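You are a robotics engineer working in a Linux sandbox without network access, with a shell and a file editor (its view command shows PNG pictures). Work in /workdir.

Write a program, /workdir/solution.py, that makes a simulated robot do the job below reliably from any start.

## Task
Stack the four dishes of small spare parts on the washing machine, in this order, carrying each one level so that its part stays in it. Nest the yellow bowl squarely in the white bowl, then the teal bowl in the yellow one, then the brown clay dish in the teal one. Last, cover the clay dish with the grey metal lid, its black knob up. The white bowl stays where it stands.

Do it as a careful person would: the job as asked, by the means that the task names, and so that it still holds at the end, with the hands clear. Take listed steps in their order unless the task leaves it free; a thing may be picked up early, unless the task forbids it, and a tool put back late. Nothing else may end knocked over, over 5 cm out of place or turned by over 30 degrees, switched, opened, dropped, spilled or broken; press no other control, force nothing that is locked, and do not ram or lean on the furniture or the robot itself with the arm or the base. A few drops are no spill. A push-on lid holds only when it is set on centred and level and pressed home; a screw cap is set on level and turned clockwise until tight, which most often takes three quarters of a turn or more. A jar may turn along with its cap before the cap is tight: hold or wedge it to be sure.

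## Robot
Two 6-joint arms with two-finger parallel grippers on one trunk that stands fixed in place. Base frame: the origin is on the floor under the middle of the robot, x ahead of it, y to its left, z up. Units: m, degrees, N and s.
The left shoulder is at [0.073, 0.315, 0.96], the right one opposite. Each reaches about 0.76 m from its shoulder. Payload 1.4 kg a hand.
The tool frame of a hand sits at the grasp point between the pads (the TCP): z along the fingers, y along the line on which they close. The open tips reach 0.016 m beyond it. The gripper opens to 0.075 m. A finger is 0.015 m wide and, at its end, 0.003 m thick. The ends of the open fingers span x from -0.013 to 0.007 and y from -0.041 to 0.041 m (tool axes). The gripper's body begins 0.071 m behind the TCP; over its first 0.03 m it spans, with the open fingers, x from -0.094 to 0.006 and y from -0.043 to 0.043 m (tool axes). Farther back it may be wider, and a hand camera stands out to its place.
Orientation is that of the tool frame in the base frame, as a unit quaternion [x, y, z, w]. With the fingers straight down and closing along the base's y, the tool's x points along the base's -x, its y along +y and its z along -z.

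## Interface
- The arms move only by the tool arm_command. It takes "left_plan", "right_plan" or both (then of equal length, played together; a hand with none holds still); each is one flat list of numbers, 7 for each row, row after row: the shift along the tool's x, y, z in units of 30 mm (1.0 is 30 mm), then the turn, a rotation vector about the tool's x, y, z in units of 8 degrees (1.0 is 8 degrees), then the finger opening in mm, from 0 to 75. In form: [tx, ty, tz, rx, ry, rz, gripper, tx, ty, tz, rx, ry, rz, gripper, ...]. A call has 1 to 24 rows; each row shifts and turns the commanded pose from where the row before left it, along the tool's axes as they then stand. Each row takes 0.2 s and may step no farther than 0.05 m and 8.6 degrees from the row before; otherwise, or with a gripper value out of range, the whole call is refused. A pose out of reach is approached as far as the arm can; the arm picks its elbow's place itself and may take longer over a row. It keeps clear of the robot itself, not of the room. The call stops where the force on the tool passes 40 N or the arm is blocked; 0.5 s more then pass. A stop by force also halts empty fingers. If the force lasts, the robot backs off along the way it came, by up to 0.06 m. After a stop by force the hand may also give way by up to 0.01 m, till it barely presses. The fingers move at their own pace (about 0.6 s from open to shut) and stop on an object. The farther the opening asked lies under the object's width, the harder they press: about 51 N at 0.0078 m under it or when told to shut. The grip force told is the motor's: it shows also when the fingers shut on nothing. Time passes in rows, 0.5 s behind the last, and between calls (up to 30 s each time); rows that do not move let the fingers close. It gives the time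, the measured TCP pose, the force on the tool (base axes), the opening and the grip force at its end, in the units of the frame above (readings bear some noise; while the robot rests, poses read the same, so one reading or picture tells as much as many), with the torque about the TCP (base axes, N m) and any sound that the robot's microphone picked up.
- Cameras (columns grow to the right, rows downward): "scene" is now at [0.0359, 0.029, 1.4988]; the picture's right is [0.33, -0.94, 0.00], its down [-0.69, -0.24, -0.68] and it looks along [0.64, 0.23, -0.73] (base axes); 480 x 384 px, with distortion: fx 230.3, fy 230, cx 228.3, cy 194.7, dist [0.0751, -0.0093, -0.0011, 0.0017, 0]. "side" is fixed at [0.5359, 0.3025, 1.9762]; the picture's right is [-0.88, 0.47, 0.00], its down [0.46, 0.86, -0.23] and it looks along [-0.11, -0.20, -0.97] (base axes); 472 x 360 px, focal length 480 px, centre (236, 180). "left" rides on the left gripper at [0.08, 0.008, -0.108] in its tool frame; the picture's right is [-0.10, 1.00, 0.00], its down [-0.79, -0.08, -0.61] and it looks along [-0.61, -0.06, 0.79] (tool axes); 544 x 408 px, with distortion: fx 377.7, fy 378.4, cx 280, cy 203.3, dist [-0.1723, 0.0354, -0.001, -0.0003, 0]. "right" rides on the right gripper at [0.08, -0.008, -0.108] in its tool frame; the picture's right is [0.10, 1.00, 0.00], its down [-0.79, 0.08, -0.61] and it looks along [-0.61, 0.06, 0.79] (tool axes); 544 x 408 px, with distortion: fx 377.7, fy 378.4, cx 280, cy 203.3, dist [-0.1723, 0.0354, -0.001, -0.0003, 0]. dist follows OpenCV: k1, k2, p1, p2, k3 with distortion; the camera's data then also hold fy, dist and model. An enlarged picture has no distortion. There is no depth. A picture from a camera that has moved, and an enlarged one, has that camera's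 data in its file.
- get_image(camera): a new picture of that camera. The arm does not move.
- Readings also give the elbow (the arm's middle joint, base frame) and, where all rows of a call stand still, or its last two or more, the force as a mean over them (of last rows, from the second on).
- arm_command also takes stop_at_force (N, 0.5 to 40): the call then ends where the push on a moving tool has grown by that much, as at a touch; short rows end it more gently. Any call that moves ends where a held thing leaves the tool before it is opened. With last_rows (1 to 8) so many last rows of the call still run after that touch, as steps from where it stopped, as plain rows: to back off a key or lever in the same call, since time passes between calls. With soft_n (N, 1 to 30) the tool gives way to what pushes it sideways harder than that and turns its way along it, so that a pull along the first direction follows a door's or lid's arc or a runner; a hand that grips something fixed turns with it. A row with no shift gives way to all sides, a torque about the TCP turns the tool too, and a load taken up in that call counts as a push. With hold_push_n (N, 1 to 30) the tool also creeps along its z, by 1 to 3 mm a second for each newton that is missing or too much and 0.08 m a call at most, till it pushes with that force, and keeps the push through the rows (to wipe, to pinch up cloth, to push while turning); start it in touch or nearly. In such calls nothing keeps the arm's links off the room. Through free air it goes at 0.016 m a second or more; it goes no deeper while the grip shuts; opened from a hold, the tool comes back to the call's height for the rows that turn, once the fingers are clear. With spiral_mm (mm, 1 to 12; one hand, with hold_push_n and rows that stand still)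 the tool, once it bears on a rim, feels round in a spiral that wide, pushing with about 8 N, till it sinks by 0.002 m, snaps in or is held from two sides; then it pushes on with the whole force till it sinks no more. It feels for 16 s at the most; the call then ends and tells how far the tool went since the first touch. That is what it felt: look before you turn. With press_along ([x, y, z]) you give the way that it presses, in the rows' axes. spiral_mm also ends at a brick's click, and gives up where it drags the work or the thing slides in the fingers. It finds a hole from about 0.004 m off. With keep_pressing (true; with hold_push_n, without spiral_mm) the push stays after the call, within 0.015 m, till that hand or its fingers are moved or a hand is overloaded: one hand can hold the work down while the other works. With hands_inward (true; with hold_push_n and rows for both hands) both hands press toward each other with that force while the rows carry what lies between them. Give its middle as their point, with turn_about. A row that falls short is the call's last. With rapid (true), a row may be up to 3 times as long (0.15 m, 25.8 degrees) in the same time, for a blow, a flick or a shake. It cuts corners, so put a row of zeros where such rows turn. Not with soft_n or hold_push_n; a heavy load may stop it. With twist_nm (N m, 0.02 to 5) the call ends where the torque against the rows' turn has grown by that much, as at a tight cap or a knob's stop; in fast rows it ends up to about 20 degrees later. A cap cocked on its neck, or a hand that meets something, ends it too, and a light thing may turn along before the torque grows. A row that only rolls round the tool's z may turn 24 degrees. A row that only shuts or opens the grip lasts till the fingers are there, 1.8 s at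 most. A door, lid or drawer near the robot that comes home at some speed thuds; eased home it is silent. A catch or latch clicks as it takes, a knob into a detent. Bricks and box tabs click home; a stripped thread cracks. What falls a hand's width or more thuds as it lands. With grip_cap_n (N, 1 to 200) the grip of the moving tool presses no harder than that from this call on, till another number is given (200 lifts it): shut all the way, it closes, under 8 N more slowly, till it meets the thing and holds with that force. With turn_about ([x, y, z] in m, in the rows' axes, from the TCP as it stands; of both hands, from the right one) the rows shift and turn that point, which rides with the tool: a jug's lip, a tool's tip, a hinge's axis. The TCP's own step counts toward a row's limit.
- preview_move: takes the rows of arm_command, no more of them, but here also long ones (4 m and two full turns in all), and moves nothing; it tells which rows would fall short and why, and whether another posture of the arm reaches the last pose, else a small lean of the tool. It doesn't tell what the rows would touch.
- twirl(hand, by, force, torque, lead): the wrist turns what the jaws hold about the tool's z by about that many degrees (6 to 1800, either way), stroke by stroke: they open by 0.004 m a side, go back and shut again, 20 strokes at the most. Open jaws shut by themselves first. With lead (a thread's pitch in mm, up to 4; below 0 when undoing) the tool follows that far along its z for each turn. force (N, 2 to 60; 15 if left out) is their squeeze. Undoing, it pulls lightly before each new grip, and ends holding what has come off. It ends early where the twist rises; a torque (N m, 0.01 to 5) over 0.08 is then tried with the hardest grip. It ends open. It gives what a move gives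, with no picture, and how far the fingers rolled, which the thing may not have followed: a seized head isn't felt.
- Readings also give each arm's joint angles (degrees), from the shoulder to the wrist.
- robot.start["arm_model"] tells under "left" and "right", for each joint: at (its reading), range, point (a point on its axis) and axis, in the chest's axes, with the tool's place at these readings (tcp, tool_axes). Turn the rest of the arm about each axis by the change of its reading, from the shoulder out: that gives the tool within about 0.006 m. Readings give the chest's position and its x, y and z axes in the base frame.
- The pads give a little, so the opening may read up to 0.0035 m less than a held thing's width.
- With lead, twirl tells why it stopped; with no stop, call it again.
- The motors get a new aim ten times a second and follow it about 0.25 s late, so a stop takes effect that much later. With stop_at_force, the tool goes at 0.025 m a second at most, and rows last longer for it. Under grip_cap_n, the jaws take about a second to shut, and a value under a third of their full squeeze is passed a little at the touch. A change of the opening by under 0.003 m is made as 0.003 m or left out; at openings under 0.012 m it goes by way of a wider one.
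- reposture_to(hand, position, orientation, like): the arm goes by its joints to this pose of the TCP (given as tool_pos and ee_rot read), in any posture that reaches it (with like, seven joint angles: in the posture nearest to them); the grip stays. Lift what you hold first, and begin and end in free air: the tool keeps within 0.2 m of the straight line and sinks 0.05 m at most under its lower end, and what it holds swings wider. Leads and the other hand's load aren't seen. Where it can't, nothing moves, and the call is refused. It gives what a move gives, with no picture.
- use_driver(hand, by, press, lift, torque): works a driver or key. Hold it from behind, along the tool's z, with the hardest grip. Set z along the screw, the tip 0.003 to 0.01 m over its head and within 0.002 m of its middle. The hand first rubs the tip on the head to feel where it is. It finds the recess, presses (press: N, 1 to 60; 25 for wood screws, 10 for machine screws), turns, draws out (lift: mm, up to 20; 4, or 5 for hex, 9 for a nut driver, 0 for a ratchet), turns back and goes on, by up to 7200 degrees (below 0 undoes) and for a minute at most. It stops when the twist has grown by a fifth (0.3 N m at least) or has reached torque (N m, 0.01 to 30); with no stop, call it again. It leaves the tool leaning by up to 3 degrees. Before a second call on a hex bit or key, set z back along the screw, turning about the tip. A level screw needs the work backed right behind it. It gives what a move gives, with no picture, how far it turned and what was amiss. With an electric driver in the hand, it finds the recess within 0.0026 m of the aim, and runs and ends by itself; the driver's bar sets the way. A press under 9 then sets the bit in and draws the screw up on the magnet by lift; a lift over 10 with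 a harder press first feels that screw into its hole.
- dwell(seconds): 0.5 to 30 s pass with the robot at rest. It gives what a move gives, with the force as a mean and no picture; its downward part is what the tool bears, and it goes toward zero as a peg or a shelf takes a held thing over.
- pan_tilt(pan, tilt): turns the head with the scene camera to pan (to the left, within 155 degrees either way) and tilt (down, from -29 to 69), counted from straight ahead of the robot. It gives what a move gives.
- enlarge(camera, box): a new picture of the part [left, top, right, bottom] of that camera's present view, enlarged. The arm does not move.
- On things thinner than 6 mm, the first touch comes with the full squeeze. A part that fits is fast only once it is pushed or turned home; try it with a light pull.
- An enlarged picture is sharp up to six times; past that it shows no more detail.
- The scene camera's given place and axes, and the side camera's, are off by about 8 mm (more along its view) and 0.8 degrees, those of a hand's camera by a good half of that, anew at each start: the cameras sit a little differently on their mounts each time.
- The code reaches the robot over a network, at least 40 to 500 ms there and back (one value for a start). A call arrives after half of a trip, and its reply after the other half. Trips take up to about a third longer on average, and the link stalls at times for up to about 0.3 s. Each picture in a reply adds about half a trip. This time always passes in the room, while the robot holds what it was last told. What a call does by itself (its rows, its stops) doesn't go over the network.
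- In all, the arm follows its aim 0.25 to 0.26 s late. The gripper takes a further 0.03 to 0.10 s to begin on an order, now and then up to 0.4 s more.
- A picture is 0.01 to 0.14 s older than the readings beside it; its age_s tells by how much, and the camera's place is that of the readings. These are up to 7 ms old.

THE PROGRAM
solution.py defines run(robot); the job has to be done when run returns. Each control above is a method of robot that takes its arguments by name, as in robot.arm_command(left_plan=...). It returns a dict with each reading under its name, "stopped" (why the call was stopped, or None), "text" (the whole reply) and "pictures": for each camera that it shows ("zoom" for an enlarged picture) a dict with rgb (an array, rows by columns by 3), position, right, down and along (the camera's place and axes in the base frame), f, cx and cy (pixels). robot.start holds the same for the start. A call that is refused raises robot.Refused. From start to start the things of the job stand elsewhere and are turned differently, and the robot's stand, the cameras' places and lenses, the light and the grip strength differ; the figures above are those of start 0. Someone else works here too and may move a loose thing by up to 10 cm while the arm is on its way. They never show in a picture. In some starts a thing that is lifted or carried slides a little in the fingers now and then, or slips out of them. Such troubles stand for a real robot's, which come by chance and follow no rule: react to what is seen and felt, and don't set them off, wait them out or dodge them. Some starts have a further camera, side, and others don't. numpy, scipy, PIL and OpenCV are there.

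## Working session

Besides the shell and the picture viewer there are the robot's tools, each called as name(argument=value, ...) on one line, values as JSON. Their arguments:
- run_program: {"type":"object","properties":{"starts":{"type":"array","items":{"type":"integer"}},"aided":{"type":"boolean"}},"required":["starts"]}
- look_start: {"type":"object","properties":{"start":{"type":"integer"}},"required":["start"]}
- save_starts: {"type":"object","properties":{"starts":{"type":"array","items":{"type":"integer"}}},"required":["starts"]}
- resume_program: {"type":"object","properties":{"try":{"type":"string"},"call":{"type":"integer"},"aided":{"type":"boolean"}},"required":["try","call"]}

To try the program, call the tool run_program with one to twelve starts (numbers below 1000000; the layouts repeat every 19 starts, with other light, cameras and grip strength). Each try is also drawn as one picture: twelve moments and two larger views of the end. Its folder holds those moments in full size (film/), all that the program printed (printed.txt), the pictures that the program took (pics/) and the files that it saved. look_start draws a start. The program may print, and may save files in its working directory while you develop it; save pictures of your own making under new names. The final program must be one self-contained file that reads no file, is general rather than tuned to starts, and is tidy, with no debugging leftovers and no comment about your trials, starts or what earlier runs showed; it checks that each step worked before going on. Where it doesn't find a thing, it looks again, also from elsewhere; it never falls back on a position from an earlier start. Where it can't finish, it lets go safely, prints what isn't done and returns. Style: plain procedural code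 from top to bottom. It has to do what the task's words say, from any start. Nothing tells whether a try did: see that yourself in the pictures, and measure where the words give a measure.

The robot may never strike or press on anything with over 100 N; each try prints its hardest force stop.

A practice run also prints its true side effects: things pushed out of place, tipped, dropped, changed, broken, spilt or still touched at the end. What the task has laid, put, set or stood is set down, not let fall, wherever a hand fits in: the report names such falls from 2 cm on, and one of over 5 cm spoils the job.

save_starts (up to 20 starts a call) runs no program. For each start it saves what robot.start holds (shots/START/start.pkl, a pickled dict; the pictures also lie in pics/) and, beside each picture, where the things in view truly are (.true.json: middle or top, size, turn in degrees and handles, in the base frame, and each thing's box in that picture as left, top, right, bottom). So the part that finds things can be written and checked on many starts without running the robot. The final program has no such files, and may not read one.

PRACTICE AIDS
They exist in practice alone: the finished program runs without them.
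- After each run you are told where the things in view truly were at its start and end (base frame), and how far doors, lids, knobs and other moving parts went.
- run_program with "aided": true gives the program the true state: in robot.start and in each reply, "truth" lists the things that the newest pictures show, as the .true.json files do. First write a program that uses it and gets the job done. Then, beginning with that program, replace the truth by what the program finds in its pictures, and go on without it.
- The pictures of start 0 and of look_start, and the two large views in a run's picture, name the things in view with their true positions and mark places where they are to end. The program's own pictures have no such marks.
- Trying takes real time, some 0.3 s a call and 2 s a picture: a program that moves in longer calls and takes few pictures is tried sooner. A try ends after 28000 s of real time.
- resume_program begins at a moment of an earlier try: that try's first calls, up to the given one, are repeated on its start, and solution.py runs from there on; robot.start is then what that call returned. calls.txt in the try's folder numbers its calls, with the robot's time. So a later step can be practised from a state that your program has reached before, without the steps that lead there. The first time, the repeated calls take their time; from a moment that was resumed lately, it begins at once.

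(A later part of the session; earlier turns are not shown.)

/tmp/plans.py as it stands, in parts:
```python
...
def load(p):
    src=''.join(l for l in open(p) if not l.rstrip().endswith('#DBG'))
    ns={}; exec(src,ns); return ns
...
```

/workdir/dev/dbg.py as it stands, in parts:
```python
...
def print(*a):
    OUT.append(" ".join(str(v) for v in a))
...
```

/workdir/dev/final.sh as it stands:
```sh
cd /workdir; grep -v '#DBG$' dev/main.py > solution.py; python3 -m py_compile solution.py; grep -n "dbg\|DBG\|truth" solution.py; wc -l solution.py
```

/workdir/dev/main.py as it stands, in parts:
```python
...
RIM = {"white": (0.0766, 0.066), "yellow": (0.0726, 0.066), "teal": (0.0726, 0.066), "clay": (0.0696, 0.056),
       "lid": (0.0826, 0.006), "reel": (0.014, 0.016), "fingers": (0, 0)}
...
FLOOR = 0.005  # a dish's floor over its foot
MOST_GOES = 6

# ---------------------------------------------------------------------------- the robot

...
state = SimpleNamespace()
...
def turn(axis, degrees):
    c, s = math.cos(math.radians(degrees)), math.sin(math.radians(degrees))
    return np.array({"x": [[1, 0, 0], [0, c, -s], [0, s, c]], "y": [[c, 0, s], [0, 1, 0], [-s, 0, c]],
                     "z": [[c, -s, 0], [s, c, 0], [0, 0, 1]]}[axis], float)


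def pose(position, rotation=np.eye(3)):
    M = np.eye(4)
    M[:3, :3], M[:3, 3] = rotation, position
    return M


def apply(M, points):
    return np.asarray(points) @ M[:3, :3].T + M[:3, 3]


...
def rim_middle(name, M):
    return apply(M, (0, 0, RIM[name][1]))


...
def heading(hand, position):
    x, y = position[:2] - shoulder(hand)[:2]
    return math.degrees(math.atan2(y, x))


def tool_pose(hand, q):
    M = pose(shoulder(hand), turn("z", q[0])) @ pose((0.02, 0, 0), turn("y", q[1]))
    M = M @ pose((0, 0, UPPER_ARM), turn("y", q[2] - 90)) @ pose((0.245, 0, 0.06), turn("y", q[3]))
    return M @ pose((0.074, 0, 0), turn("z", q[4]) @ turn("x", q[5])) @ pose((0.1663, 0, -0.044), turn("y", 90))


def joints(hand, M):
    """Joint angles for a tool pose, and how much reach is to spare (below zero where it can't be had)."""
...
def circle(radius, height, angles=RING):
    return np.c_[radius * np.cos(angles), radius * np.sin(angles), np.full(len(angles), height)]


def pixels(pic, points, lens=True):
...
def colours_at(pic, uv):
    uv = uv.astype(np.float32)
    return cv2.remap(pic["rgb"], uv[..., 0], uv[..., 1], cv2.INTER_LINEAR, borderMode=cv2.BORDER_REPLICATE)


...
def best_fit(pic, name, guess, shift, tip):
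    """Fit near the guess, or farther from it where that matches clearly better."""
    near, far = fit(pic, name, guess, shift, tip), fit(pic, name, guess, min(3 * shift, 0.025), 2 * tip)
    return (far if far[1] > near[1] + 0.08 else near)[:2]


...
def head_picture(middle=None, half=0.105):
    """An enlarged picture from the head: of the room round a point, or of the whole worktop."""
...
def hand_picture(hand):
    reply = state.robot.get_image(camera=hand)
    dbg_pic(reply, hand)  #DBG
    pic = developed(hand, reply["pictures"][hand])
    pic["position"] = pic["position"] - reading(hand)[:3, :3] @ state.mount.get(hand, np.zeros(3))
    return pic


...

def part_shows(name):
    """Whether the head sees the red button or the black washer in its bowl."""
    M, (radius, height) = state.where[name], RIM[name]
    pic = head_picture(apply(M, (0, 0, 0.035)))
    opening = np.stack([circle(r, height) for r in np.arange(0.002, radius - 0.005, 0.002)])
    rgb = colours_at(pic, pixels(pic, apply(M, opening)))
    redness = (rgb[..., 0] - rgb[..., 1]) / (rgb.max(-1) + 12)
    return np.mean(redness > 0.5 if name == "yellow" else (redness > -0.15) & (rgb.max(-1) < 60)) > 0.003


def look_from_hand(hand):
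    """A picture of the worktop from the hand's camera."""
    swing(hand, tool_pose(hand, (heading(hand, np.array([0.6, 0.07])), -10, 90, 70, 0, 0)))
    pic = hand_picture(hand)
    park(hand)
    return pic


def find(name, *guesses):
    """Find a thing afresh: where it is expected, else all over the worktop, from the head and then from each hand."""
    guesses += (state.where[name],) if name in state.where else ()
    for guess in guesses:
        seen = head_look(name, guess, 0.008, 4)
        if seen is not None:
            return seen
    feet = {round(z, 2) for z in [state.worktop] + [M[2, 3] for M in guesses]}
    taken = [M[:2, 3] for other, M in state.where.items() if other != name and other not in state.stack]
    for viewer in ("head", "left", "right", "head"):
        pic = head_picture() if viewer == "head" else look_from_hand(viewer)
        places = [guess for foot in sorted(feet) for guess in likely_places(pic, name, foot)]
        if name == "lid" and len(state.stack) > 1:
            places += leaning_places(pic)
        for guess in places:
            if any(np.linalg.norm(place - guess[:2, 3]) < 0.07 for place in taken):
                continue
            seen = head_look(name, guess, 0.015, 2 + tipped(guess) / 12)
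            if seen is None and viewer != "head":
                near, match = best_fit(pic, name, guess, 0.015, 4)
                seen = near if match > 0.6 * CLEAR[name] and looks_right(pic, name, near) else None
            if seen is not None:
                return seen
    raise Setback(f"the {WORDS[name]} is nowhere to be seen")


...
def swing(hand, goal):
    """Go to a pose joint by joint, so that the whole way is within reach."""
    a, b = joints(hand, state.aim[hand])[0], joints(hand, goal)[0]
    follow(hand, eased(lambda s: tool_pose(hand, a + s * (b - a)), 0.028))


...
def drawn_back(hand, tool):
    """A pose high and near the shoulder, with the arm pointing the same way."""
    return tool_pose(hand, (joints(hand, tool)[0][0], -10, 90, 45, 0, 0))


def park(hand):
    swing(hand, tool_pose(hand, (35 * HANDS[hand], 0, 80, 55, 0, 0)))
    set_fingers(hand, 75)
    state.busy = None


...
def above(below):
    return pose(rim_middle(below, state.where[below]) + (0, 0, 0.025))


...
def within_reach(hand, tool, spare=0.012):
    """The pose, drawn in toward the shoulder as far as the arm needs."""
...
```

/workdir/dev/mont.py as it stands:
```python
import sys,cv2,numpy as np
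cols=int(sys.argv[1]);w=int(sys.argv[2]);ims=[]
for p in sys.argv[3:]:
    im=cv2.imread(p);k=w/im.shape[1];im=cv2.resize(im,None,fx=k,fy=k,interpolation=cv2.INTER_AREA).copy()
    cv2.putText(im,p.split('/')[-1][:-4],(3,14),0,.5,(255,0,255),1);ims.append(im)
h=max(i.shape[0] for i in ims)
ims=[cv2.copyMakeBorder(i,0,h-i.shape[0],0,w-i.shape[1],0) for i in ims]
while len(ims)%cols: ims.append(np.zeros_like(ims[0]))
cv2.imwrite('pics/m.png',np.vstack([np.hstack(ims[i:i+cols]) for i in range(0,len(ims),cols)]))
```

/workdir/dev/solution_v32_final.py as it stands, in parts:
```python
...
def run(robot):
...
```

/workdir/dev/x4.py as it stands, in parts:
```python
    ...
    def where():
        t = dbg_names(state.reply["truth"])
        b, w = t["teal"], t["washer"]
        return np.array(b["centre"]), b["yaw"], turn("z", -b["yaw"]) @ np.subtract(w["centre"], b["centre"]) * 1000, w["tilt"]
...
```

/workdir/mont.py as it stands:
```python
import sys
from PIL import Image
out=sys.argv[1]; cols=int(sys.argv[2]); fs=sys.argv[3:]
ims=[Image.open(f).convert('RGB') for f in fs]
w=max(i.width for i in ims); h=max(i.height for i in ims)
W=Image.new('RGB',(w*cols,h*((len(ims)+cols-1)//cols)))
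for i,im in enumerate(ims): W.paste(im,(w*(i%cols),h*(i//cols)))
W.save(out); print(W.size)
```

```bash
cd /workdir && python3 - <<'EOF'
src=''.join(l for l in open('dev/main.py') if not l.rstrip().endswith('#DBG'))
ns={}; exec(src,ns); globals().update(ns)
import numpy as np
for tilt in (150,160):
 for off in [(-.03,.04,.13),(-.05,.04,.13),(-.05,.03,.13),(-.06,.02,.13),(-.07,.04,.13)]:
  out=[]
  for W,z in [((.481,.05),.936),((.56,-.032),.965),((.616,.1),.965)]:
    rim=np.array([*W,z]);hand='left'
    R=turn('z',heading(hand,rim))
    want=pose(rim+R@off,R@turn('y',tilt)@turn('z',100))
    v=within_reach(hand,want); q,sp=joints(hand,v)
    cam=apply(v,(0.08,0.008,-0.108)); d=rim-(0,0,.06)-cam
    dl=v[:3,:3].T@d
    u=np.array([dl@(-.1,1,0),dl@(-.79,-.08,-.61)])/(dl@(-.61,-.06,.79))*378+(280,203)
    out.append('sp%.3f pull %.3f elev %.0f uv %s'%(sp,np.linalg.norm((v-want)[:3,3]),np.degrees(np.arcsin(-d[2]/np.linalg.norm(d))),u.round()))
  print(tilt,off,' | '.join(out))
EOF
```

```text
150 (-0.03, 0.04, 0.13) sp0.049 pull 0.000 elev 65 uv [212. 123.] | sp0.015 pull 0.055 elev 61 uv [267.  91.] | sp0.015 pull 0.045 elev 62 uv [257.  96.]
150 (-0.05, 0.04, 0.13) sp0.049 pull 0.000 elev 64 uv [233. 112.] | sp0.015 pull 0.035 elev 61 uv [268.  92.] | sp0.015 pull 0.025 elev 62 uv [258.  98.]
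150 (-0.05, 0.03, 0.13) sp0.054 pull 0.000 elev 65 uv [229. 101.] | sp0.015 pull 0.035 elev 62 uv [264.  82.] | sp0.015 pull 0.025 elev 63 uv [255.  87.]
150 (-0.06, 0.02, 0.13) sp0.058 pull 0.000 elev 65 uv [235.  85.] | sp0.015 pull 0.025 elev 62 uv [261.  71.] | sp0.014 pull 0.015 elev 64 uv [251.  77.]
150 (-0.07, 0.04, 0.13) sp0.050 pull 0.000 elev 62 uv [254. 102.] | sp0.015 pull 0.015 elev 60 uv [268.  94.] | sp0.015 pull 0.005 elev 61 uv [259.  99.]
160 (-0.03, 0.04, 0.13) sp0.028 pull 0.000 elev 67 uv [250. 108.] | sp-0.067 pull 0.000 elev 67 uv [250. 108.] | sp-0.060 pull 0.000 elev 67 uv [250. 108.]
160 (-0.05, 0.04, 0.13) sp0.036 pull 0.000 elev 66 uv [272.  99.] | sp-0.052 pull 0.000 elev 66 uv [272.  99.] | sp0.013 pull 0.110 elev 55 uv [386.  41.]
160 (-0.05, 0.03, 0.13) sp0.036 pull 0.000 elev 67 uv [269.  88.] | sp-0.052 pull 0.000 elev 67 uv [269.  88.] | sp0.013 pull 0.110 elev 56 uv [385.  32.]
160 (-0.06, 0.02, 0.13) sp0.038 pull 0.000 elev 67 uv [276.  71.] | sp0.013 pull 0.110 elev 55 uv [395.  18.] | sp0.013 pull 0.100 elev 56 uv [385.  22.]
160 (-0.07, 0.04, 0.13) sp0.041 pull 0.000 elev 64 uv [294.  90.] | sp0.013 pull 0.100 elev 54 uv [397.  38.] | sp0.013 pull 0.090 elev 55 uv [386.  43.]
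```

```bash
cd /workdir && python3 - <<'EOF'
p='dev/main.py'
s=open(p).read()
a=s.index('def part_shows(name):'); b=s.index('def find(name, *guesses):')
new='''def look_from_hand(hand, view=None):
    """A picture from the hand's camera: at this pose of the tool, or of the whole worktop."""
    if view is None:
        swing(hand, tool_pose(hand, (heading(hand, np.array([0.6, 0.07])), -10, 90, 70, 0, 0)))
    else:
        swing(hand, drawn_back(hand, view))
        swing(hand, view)
    pic = hand_picture(hand)
    if view is not None:
        swing(hand, drawn_back(hand, view))
    park(hand)
    return pic


def part_in(pic, name, M):
    """Whether a picture shows the red button or the black washer on the floor of its bowl."""
    (radius, height), eye = RIM[name], apply(np.linalg.inv(M), pic["position"])
    floor = np.concatenate([circle(r, FLOOR) for r in np.arange(0.002, 0.045, 0.002)])
    at_rim = floor + (eye - floor) * (height - FLOOR) / (eye[2] - FLOOR)
    rgb = colours_at(pic, pixels(pic, apply(M, floor))[None])[0]
    redness = (rgb[:, 0] - rgb[:, 1]) / (rgb.max(-1) + 12)
    shows = redness > 0.5 if name == "yellow" else (redness > -0.15) & (rgb.max(-1) < 60)
    print("   part", name, np.mean(shows & (np.hypot(*at_rim.T[:2]) < radius - 0.005)).round(3))  #DBG
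    return np.mean(shows & (np.hypot(*at_rim.T[:2]) < radius - 0.005)) > 0.01


def part_shows(name):
    """Whether the top bowl's part shows in it: to the head or, where the near wall hides it, to a hand held above."""
    M = state.where[name]
    if part_in(head_picture(apply(M, (0, 0, 0.035))), name, M):
        if not FORCE_LOOK:  #DBG
            return True  #DBG
    if False:  #DBG
        return True
    R = turn("z", heading("left", M[:3, 3]))
    view = pose(rim_middle(name, M) + R @ (-0.08, 0.06, 0.13), R @ turn("y", 146) @ turn("z", 100))
    pic = look_from_hand("left", within_reach("left", view))
    return part_in(pic, name, best_fit(pic, name, M, 0.015, 4)[0])


'''
s=s[:a]+new+s[b:]
s=s.replace('MOST_GOES = 6\n','MOST_GOES = 6\nFORCE_LOOK = True  #DBG\n')
open(p,'w').write(s)
EOF
cat dev/build.sh; sh dev/build.sh
```

```text
cd /workdir; cat dev/main.py dev/dbg.py > solution.py; python3 -m py_compile solution.py
```

run_program(starts=[121,123,124], aided=true)

```text
start 121: the program ran to its end; ended at 482 s after 305 calls; force stops 0; side effects: washer tipped; picture: runs/057_start121/film.png
truly, at the start (base frame, m): plastic bowl middle [0.506, 0.3, 0.883], turned 90.0 degrees; breakfast bowl top [0.566, 0.1, 0.855], turned 90.0 degrees; plastic bowl middle [0.686, -0.09, 0.883], turned 90.0 degrees; mill bowl top [0.506, 0.3, 0.855], turned 90.0 degrees; clay bowl middle [0.686, 0.28, 0.878], turned 90.0 degrees; fruit bowl top [0.686, -0.09, 0.855], turned 90.0 degrees; pot lid middle [0.48, -0.137, 0.873], turned -121.0 degrees; tumble dryer power button middle [0.334, 0.57, 0.76], slid to -0.0 (shut 0.0, open 0.002); clothes peg middle [0.416, 0.574, 0.855], turned 53.0 degrees; arm of a yellow peg middle [0.426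, 0.569, 0.855], turned to -0.0 degrees (shut 0.0, open 22.0); clothes peg middle [0.431, 0.635, 0.855], turned -164.0 degrees; arm of a pink peg middle [0.426, 0.645, 0.855], turned to -0.0 degrees (shut 0.0, open 22.0); tumble dryer start button middle [0.334, 0.465, 0.76], slid to -0.0 (shut 0.0, open 0.002); arm of a pink peg middle [0.415, 0.682, 0.855], turned to -0.0 degrees (shut 0.0, open 22.0); clothes peg middle [0.456, 0.53, 0.855], turned 113.0 degrees; washing machine start button middle [0.354, -0.175, 0.76], slid to -0.0 (shut 0.0, open 0.002)
truly, at the end (base frame, m): plastic bowl middle [0.568, 0.101, 0.903], turned 76.0 degrees; breakfast bowl top [0.568, 0.102, 0.855], turned 88.0 degrees; plastic bowl middle [0.567, 0.102, 0.93], turned 112.0 degrees; mill bowl top [0.569, 0.101, 0.875], turned 76.0 degrees; clay bowl middle [0.566, 0.1, 0.967], turned 63.0 degrees; fruit bowl top [0.568, 0.102, 0.902], turned 112.0 degrees; pot lid middle [0.563, 0.102, 1.018], turned -95.0 degrees; arm of a yellow peg middle [0.426, 0.569, 0.855], turned to -0.0 degrees (shut 0.0, open 22.0); clothes peg middle [0.416, 0.574, 0.855], turned 53.0 degrees; clothes peg middle [0.433, 0.47, 0.855], turned 121.0 degrees; arm of a red peg middle [0.441, 0.477, 0.855], turned to -0.0 degrees (shut 0.0, open 22.0); clothes peg middle [0.456, 0.53, 0.855], turned 113.0 degrees; arm of a blue peg middle [0.465, 0.536, 0.855], turned to -0.0 degrees (shut 0.0, open 22.0); clothes peg middle [0.431, 0.635, 0.855], turned -164.0 degrees; arm of a pink peg middle [0.426, 0.645, 0.855], turned to -0.0 degrees (shut 0.0, open 22.0); arm of a green peg middle [0.521, 0.521, 0.855], turned to -0.0 degrees (shut 0.0, open 22.0)
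truly, parts that move: tumble dryer power button slides from 0 (shut) to 2 (open) mm: -0 at the start, -0 to -0 on the way, -0 at the end; arm of a yellow peg turns from 0 (shut) to 22 (open) degrees: -0 at the start, -0 to -0 on the way, -0 at the end; arm of a pink peg turns from 0 (shut) to 22 (open) degrees: -0 at the start, -0 to -0 on the way, -0 at the end; tumble dryer start button slides from 0 (shut) to 2 (open) mm: -0 at the start, -0 to -0 on the way, -0 at the end; arm of a pink peg turns from 0 (shut) to 22 (open) degrees: -0 at the start, -0 to -0 on the way, -0 at the end; washing machine start button slides from 0 (shut) to 2 (open) mm: -0 at the start, -0 to -0 on the way, -0 at the end; arm of a red peg turns from 0 (shut) to 22 (open) degrees: -0 at the start, -0 to -0 on the way, -0 at the end; arm of a blue peg turns from 0 (shut) to 22 (open) degrees: -0 at the start, -0 to -0 on the way, -0 at the end
  !! t 157.6 stopped stopped in row 9 (right hand): the held thing left the tool; the commanded pose is now the measured
The teal bowl: it slipped out of the fingers.
Done: the dishes are stacked and covered.

start 123: the program ran to its end; ended at 503 s after 290 calls; force stops 0; side effects: none; picture: runs/057_start123/film.png
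truly, at the start (base frame, m): plastic bowl middle [0.556, 0.3, 0.883], turned 90.0 degrees; breakfast bowl top [0.616, 0.1, 0.855], turned 90.0 degrees; plastic bowl middle [0.736, -0.09, 0.883], turned 90.0 degrees; mill bowl top [0.556, 0.3, 0.855], turned 90.0 degrees; clay bowl middle [0.736, 0.28, 0.878], turned 90.0 degrees; fruit bowl top [0.736, -0.09, 0.855], turned 90.0 degrees; pot lid middle [0.486, -0.113, 0.873], turned 176.0 degrees; tumble dryer power button middle [0.384, 0.57, 0.76], slid to -0.0 (shut 0.0, open 0.002); washing machine start button middle [0.404, -0.175, 0.76], slid to -0.0 (shut 0.0, open 0.002); clothes peg middle [0.466, 0.574, 0.855], turned 53.0 degrees; arm of a yellow peg middle [0.476, 0.569, 0.855], turned to -0.0 degrees (shut 0.0, open 22.0); clothes peg middle [0.481, 0.635, 0.855], turned -164.0 degrees; arm of a pink peg middle [0.476, 0.645, 0.855], turned to -0.0 degrees (shut 0.0, open 22.0); tumble dryer program dial middle [0.376, 0.725, 0.776], turned to -0.0 degrees (shut 0.0, open 315.0); arm of a pink peg middle [0.465, 0.682, 0.855], turned to -0.0 degrees (shut 0.0, open 22.0); clothes peg middle [0.465, 0.693, 0.855], turned -10.0 degrees
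truly, at the end (base frame, m): plastic bowl middle [0.618, 0.106, 0.902], turned 78.0 degrees; breakfast bowl top [0.618, 0.106, 0.855], turned 90.0 degrees; plastic bowl middle [0.619, 0.106, 0.935], turned 103.0 degrees; mill bowl top [0.618, 0.106, 0.873], turned 78.0 degrees; clay bowl middle [0.618, 0.106, 0.972], turned 74.0 degrees; fruit bowl top [0.619, 0.106, 0.907], turned 103.0 degrees; pot lid middle [0.618, 0.107, 1.023], turned -159.0 degrees; clothes peg middle [0.466, 0.574, 0.855], turned 53.0 degrees; arm of a yellow peg middle [0.476, 0.569, 0.855], turned to -0.0 degrees (shut 0.0, open 22.0); clothes peg middle [0.483, 0.47, 0.855], turned 121.0 degrees; arm of a red peg middle [0.491, 0.477, 0.855], turned to -0.0 degrees (shut 0.0, open 22.0); clothes peg middle [0.506, 0.53, 0.855], turned 113.0 degrees; arm of a blue peg middle [0.515, 0.536, 0.855], turned to -0.0 degrees (shut 0.0, open 22.0); clothes peg middle [0.481, 0.635, 0.855], turned -164.0 degrees; arm of a pink peg middle [0.476, 0.645, 0.855], turned to -0.0 degrees (shut 0.0, open 22.0); arm of a pink peg middle [0.465, 0.682, 0.855], turned to -0.0 degrees (shut 0.0, open 22.0)
truly, parts that move: tumble dryer power button slides from 0 (shut) to 2 (open) mm: -0 at the start, -0 to -0 on the way, -0 at the end; washing machine start button slides from 0 (shut) to 2 (open) mm: -0 at the start, -0 to -0 on the way, -0 at the end; arm of a yellow peg turns from 0 (shut) to 22 (open) degrees: -0 at the start, -0 to -0 on the way, -0 at the end; arm of a pink peg turns from 0 (shut) to 22 (open) degrees: -0 at the start, -0 to -0 on the way, -0 at the end; tumble dryer program dial turns from 0 (shut) to 315 (open) degrees: -0 at the start, -0 to -0 on the way, -0 at the end; arm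 of a pink peg turns from 0 (shut) to 22 (open) degrees: -0 at the start, -0 to -0 on the way, -0 at the end; washing machine power button slides from 0 (shut) to 2 (open) mm: -0 at the start, -0 to -0 on the way, -0 at the end; arm of a red peg turns from 0 (shut) to 22 (open) degrees: -0 at the start, -0 to -0 on the way, -0 at the end
Done: the dishes are stacked and covered.

start 124: the program ran to its end; ended at 439 s after 281 calls; force stops 0; side effects: none; picture: runs/057_start124/film.png
truly, at the start (base frame, m): plastic bowl middle [0.5, 0.168, 0.883], turned 90.0 degrees; breakfast bowl top [0.56, -0.032, 0.855], turned 90.0 degrees; plastic bowl middle [0.68, -0.222, 0.883], turned 90.0 degrees; mill bowl top [0.5, 0.168, 0.855], turned 90.0 degrees; clay bowl middle [0.68, 0.148, 0.878], turned 90.0 degrees; fruit bowl top [0.68, -0.222, 0.855], turned 90.0 degrees; pot lid middle [0.491, -0.237, 0.873], turned -161.0 degrees; clothes peg middle [0.483, 0.37, 0.855], turned 121.0 degrees; arm of a red peg middle [0.491, 0.377, 0.855], turned to -0.0 degrees (shut 0.0, open 22.0); washing machine start button middle [0.404, -0.275, 0.76], slid to -0.0 (shut 0.0, open 0.002); tumble dryer start button middle [0.384, 0.365, 0.76], slid to -0.0 (shut 0.0, open 0.002); clothes peg middle [0.506, 0.43, 0.855], turned 113.0 degrees; coat button middle [0.5, 0.168, 0.857], turned 90.0 degrees; washing machine power button middle [0.404, -0.17, 0.76], slid to -0.0 (shut 0.0, open 0.002); arm of a blue peg middle [0.515, 0.436, 0.855], turned to -0.0 degrees (shut 0.0, open 22.0); arm of a yellow peg middle [0.476, 0.469, 0.855], turned to -0.0 degrees (shut 0.0, open 22.0)
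truly, at the end (base frame, m): plastic bowl middle [0.561, -0.032, 0.903], turned 67.0 degrees; breakfast bowl top [0.561, -0.031, 0.855], turned 90.0 degrees; plastic bowl middle [0.561, -0.031, 0.937], turned 117.0 degrees; mill bowl top [0.561, -0.032, 0.875], turned 67.0 degrees; clay bowl middle [0.56, -0.031, 0.974], turned 62.0 degrees; fruit bowl top [0.561, -0.032, 0.909], turned 117.0 degrees; pot lid middle [0.562, -0.03, 1.025], turned -139.0 degrees; clothes peg middle [0.466, 0.474, 0.855], turned 53.0 degrees; arm of a pink peg middle [0.476, 0.545, 0.855], turned to -0.0 degrees (shut 0.0, open 22.0); clothes peg middle [0.481, 0.535, 0.855], turned -164.0 degrees; arm of a pink peg middle [0.465, 0.582, 0.855], turned to -0.0 degrees (shut 0.0, open 22.0); arm of a yellow peg middle [0.476, 0.469, 0.855], turned to -0.0 degrees (shut 0.0, open 22.0); clothes peg middle [0.465, 0.593, 0.855], turned -10.0 degrees; clothes peg middle [0.506, 0.43, 0.855], turned 113.0 degrees; arm of a blue peg middle [0.515, 0.436, 0.855], turned to -0.0 degrees (shut 0.0, open 22.0); arm of a green peg middle [0.538, 0.553, 0.855], turned to -0.0 degrees (shut 0.0, open 22.0)
truly, parts that move: arm of a red peg turns from 0 (shut) to 22 (open) degrees: -0 at the start, -0 to -0 on the way, -0 at the end; washing machine start button slides from 0 (shut) to 2 (open) mm: -0 at the start, -0 to -0 on the way, -0 at the end; tumble dryer start button slides from 0 (shut) to 2 (open) mm: -0 at the start, -0 to -0 on the way, -0 at the end; washing machine power button slides from 0 (shut) to 2 (open) mm: -0 at the start, -0 to -0 on the way, -0 at the end; arm of a blue peg turns from 0 (shut) to 22 (open) degrees: -0 at the start, -0 to -0 on the way, -0 at the end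; arm of a yellow peg turns from 0 (shut) to 22 (open) degrees: -0 at the start, -0 to -0 on the way, -0 at the end; arm of a pink peg turns from 0 (shut) to 22 (open) degrees: -0 at the start, -0 to -0 on the way, -0 at the end; arm of a pink peg turns from 0 (shut) to 22 (open) degrees: -0 at the start, -0 to -0 on the way, -0 at the end
Done: the dishes are stacked and covered.
```

```bash
cd /workdir && for s in 121 123 124; do echo $s; grep -h "   part" runs/057_start$s/{dbg.txt,printed.txt} 2>/dev/null| tr '\n' ' '; echo; done; python3 - <<'EOF'
import glob,json,subprocess
fs=[]
for s in (121,123,124):
    for f in sorted(glob.glob(f'/workdir/runs/057_start{s}/pics/*_left.json')):
        j=json.load(open(f))
        if j['position'][2]>1.12 and j['position'][0]>.3: fs.append(f[:-4]+'png')
print(fs)
subprocess.run(['python3','dev/mont.py','3','460']+fs)
EOF
```

```text
121
   part yellow 0.227    part yellow 0.22    part teal 0.107    part teal 0.187 
123
   part yellow 0.138    part yellow 0.138    part teal 0.16    part teal 0.092 
124
   part yellow 0.198    part yellow 0.169    part teal 0.134    part teal 0.241 
['/workdir/runs/057_start121/pics/089_left.png', '/workdir/runs/057_start121/pics/217_left.png', '/workdir/runs/057_start123/pics/104_left.png', '/workdir/runs/057_start123/pics/190_left.png', '/workdir/runs/057_start124/pics/102_left.png', '/workdir/runs/057_start124/pics/184_left.png']
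```

View /workdir/pics/m.png

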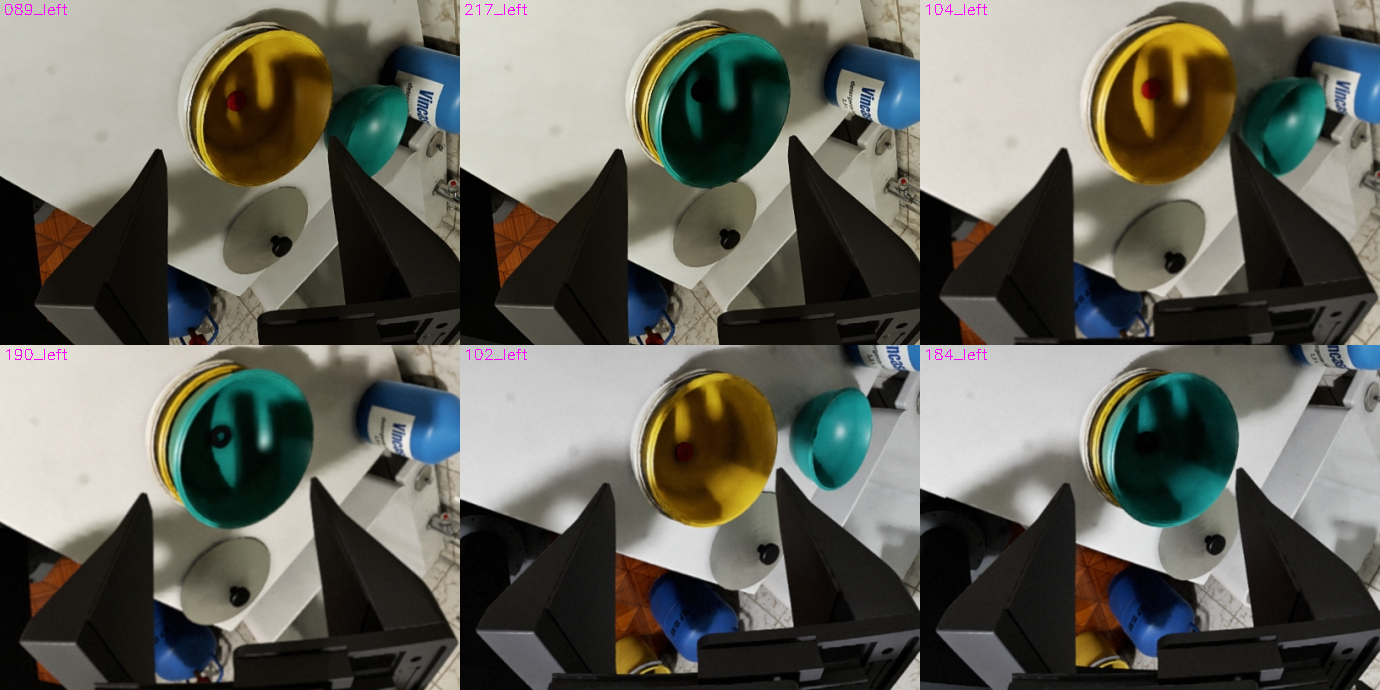

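```bash
cd /workdir && python3 - <<'EOF'
p='dev/main.py'
s=open(p).read()
s=s.replace('FORCE_LOOK = True  #DBG\n','')
old='''        if not FORCE_LOOK:  #DBG
            return True  #DBG
    if False:  #DBG
'''
assert old in s; s=s.replace(old,'')
old=s[s.index('    if view is None:\n        swing(hand, tool_pose'):s.index('def part_in(')]
new='''    if view is None:
        view = tool_pose(hand, (heading(hand, np.array([0.6, 0.07])), -10, 90, 70, 0, 0))
    swing(hand, drawn_back(hand, view))
    swing(hand, view)
    pic = hand_picture(hand)
    swing(hand, drawn_back(hand, view))
    park(hand)
    return pic


'''
s=s.replace(old,new)
open(p,'w').write(s)
EOF
cp dev/main.py dev/main_v33.py && sh dev/final.sh && cp solution.py dev/solution_v33_final.py && diff dev/solution_v32_final.py solution.py; python3 - <<'EOF'
import ast,builtins
src=open('/workdir/solution.py').read(); t=ast.parse(src)
top={n.name for n in t.body if isinstance(n,(ast.FunctionDef,ast.ClassDef))}|{x.id for n in t.body if isinstance(n,ast.Assign) for y in n.targets for x in ast.walk(y) if isinstance(x,ast.Name)}|{(a.asname or a.name) for n in t.body if isinstance(n,(ast.Import,ast.ImportFrom)) for a in n.names}
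used={x.id for x in ast.walk(t) if isinstance(x,ast.Name) and isinstance(x.ctx,ast.Load)}
print('unused top-level:',top-used)
for f in t.body:
    if isinstance(f,ast.FunctionDef):
        st={x.id for x in ast.walk(f) if isinstance(x,ast.Name) and isinstance(x.ctx,ast.Store)}|{a.arg for x in ast.walk(f) if isinstance(x,ast.arguments) for a in x.args+x.kwonlyargs+[y for y in (x.vararg,x.kwarg) if y]}|{x.name for x in ast.walk(f) if isinstance(x,(ast.FunctionDef,ast.ExceptHandler)) and x is not f}
        ld={x.id for x in ast.walk(f) if isinstance(x,ast.Name) and isinstance(x.ctx,ast.Load)}
        u=ld-st-top-set(dir(builtins)); v=st-ld-{'_',None}
        if u or v: print(f.name,'undefined',u,'unused',v)
EOF
```

```text
1151 solution.py
468,480c468,473
< def part_shows(name):
<     """Whether the head sees the red button or the black washer in its bowl."""
<     M, (radius, height) = state.where[name], RIM[name]
<     pic = head_picture(apply(M, (0, 0, 0.035)))
<     opening = np.stack([circle(r, height) for r in np.arange(0.002, radius - 0.005, 0.002)])
<     rgb = colours_at(pic, pixels(pic, apply(M, opening)))
<     redness = (rgb[..., 0] - rgb[..., 1]) / (rgb.max(-1) + 12)
<     return np.mean(redness > 0.5 if name == "yellow" else (redness > -0.15) & (rgb.max(-1) < 60)) > 0.003
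< 
< 
< def look_from_hand(hand):
<     """A picture of the worktop from the hand's camera."""
<     swing(hand, tool_pose(hand, (heading(hand, np.array([0.6, 0.07])), -10, 90, 70, 0, 0)))
---
> def look_from_hand(hand, view=None):
>     """A picture from the hand's camera: at this pose of the tool, or of the whole worktop."""
>     if view is None:
>         view = tool_pose(hand, (heading(hand, np.array([0.6, 0.07])), -10, 90, 70, 0, 0))
>     swing(hand, drawn_back(hand, view))
>     swing(hand, view)
481a475
>     swing(hand, drawn_back(hand, view))
483a478,499
> 
> 
> def part_in(pic, name, M):
>     """Whether a picture shows the red button or the black washer on the floor of its bowl."""
>     (radius, height), eye = RIM[name], apply(np.linalg.inv(M), pic["position"])
>     floor = np.concatenate([circle(r, FLOOR) for r in np.arange(0.002, 0.045, 0.002)])
>     at_rim = floor + (eye - floor) * (height - FLOOR) / (eye[2] - FLOOR)
>     rgb = colours_at(pic, pixels(pic, apply(M, floor))[None])[0]
>     redness = (rgb[:, 0] - rgb[:, 1]) / (rgb.max(-1) + 12)
>     shows = redness > 0.5 if name == "yellow" else (redness > -0.15) & (rgb.max(-1) < 60)
>     return np.mean(shows & (np.hypot(*at_rim.T[:2]) < radius - 0.005)) > 0.01
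> 
> 
> def part_shows(name):
>     """Whether the top bowl's part shows in it: to the head or, where the near wall hides it, to a hand held above."""
>     M = state.where[name]
>     if part_in(head_picture(apply(M, (0, 0, 0.035))), name, M):
>         return True
>     R = turn("z", heading("left", M[:3, 3]))
>     view = pose(rim_middle(name, M) + R @ (-0.08, 0.06, 0.13), R @ turn("y", 146) @ turn("z", 100))
>     pic = look_from_hand("left", within_reach("left", view))
>     return part_in(pic, name, best_fit(pic, name, M, 0.015, 4)[0])
unused top-level: {'run'}
```

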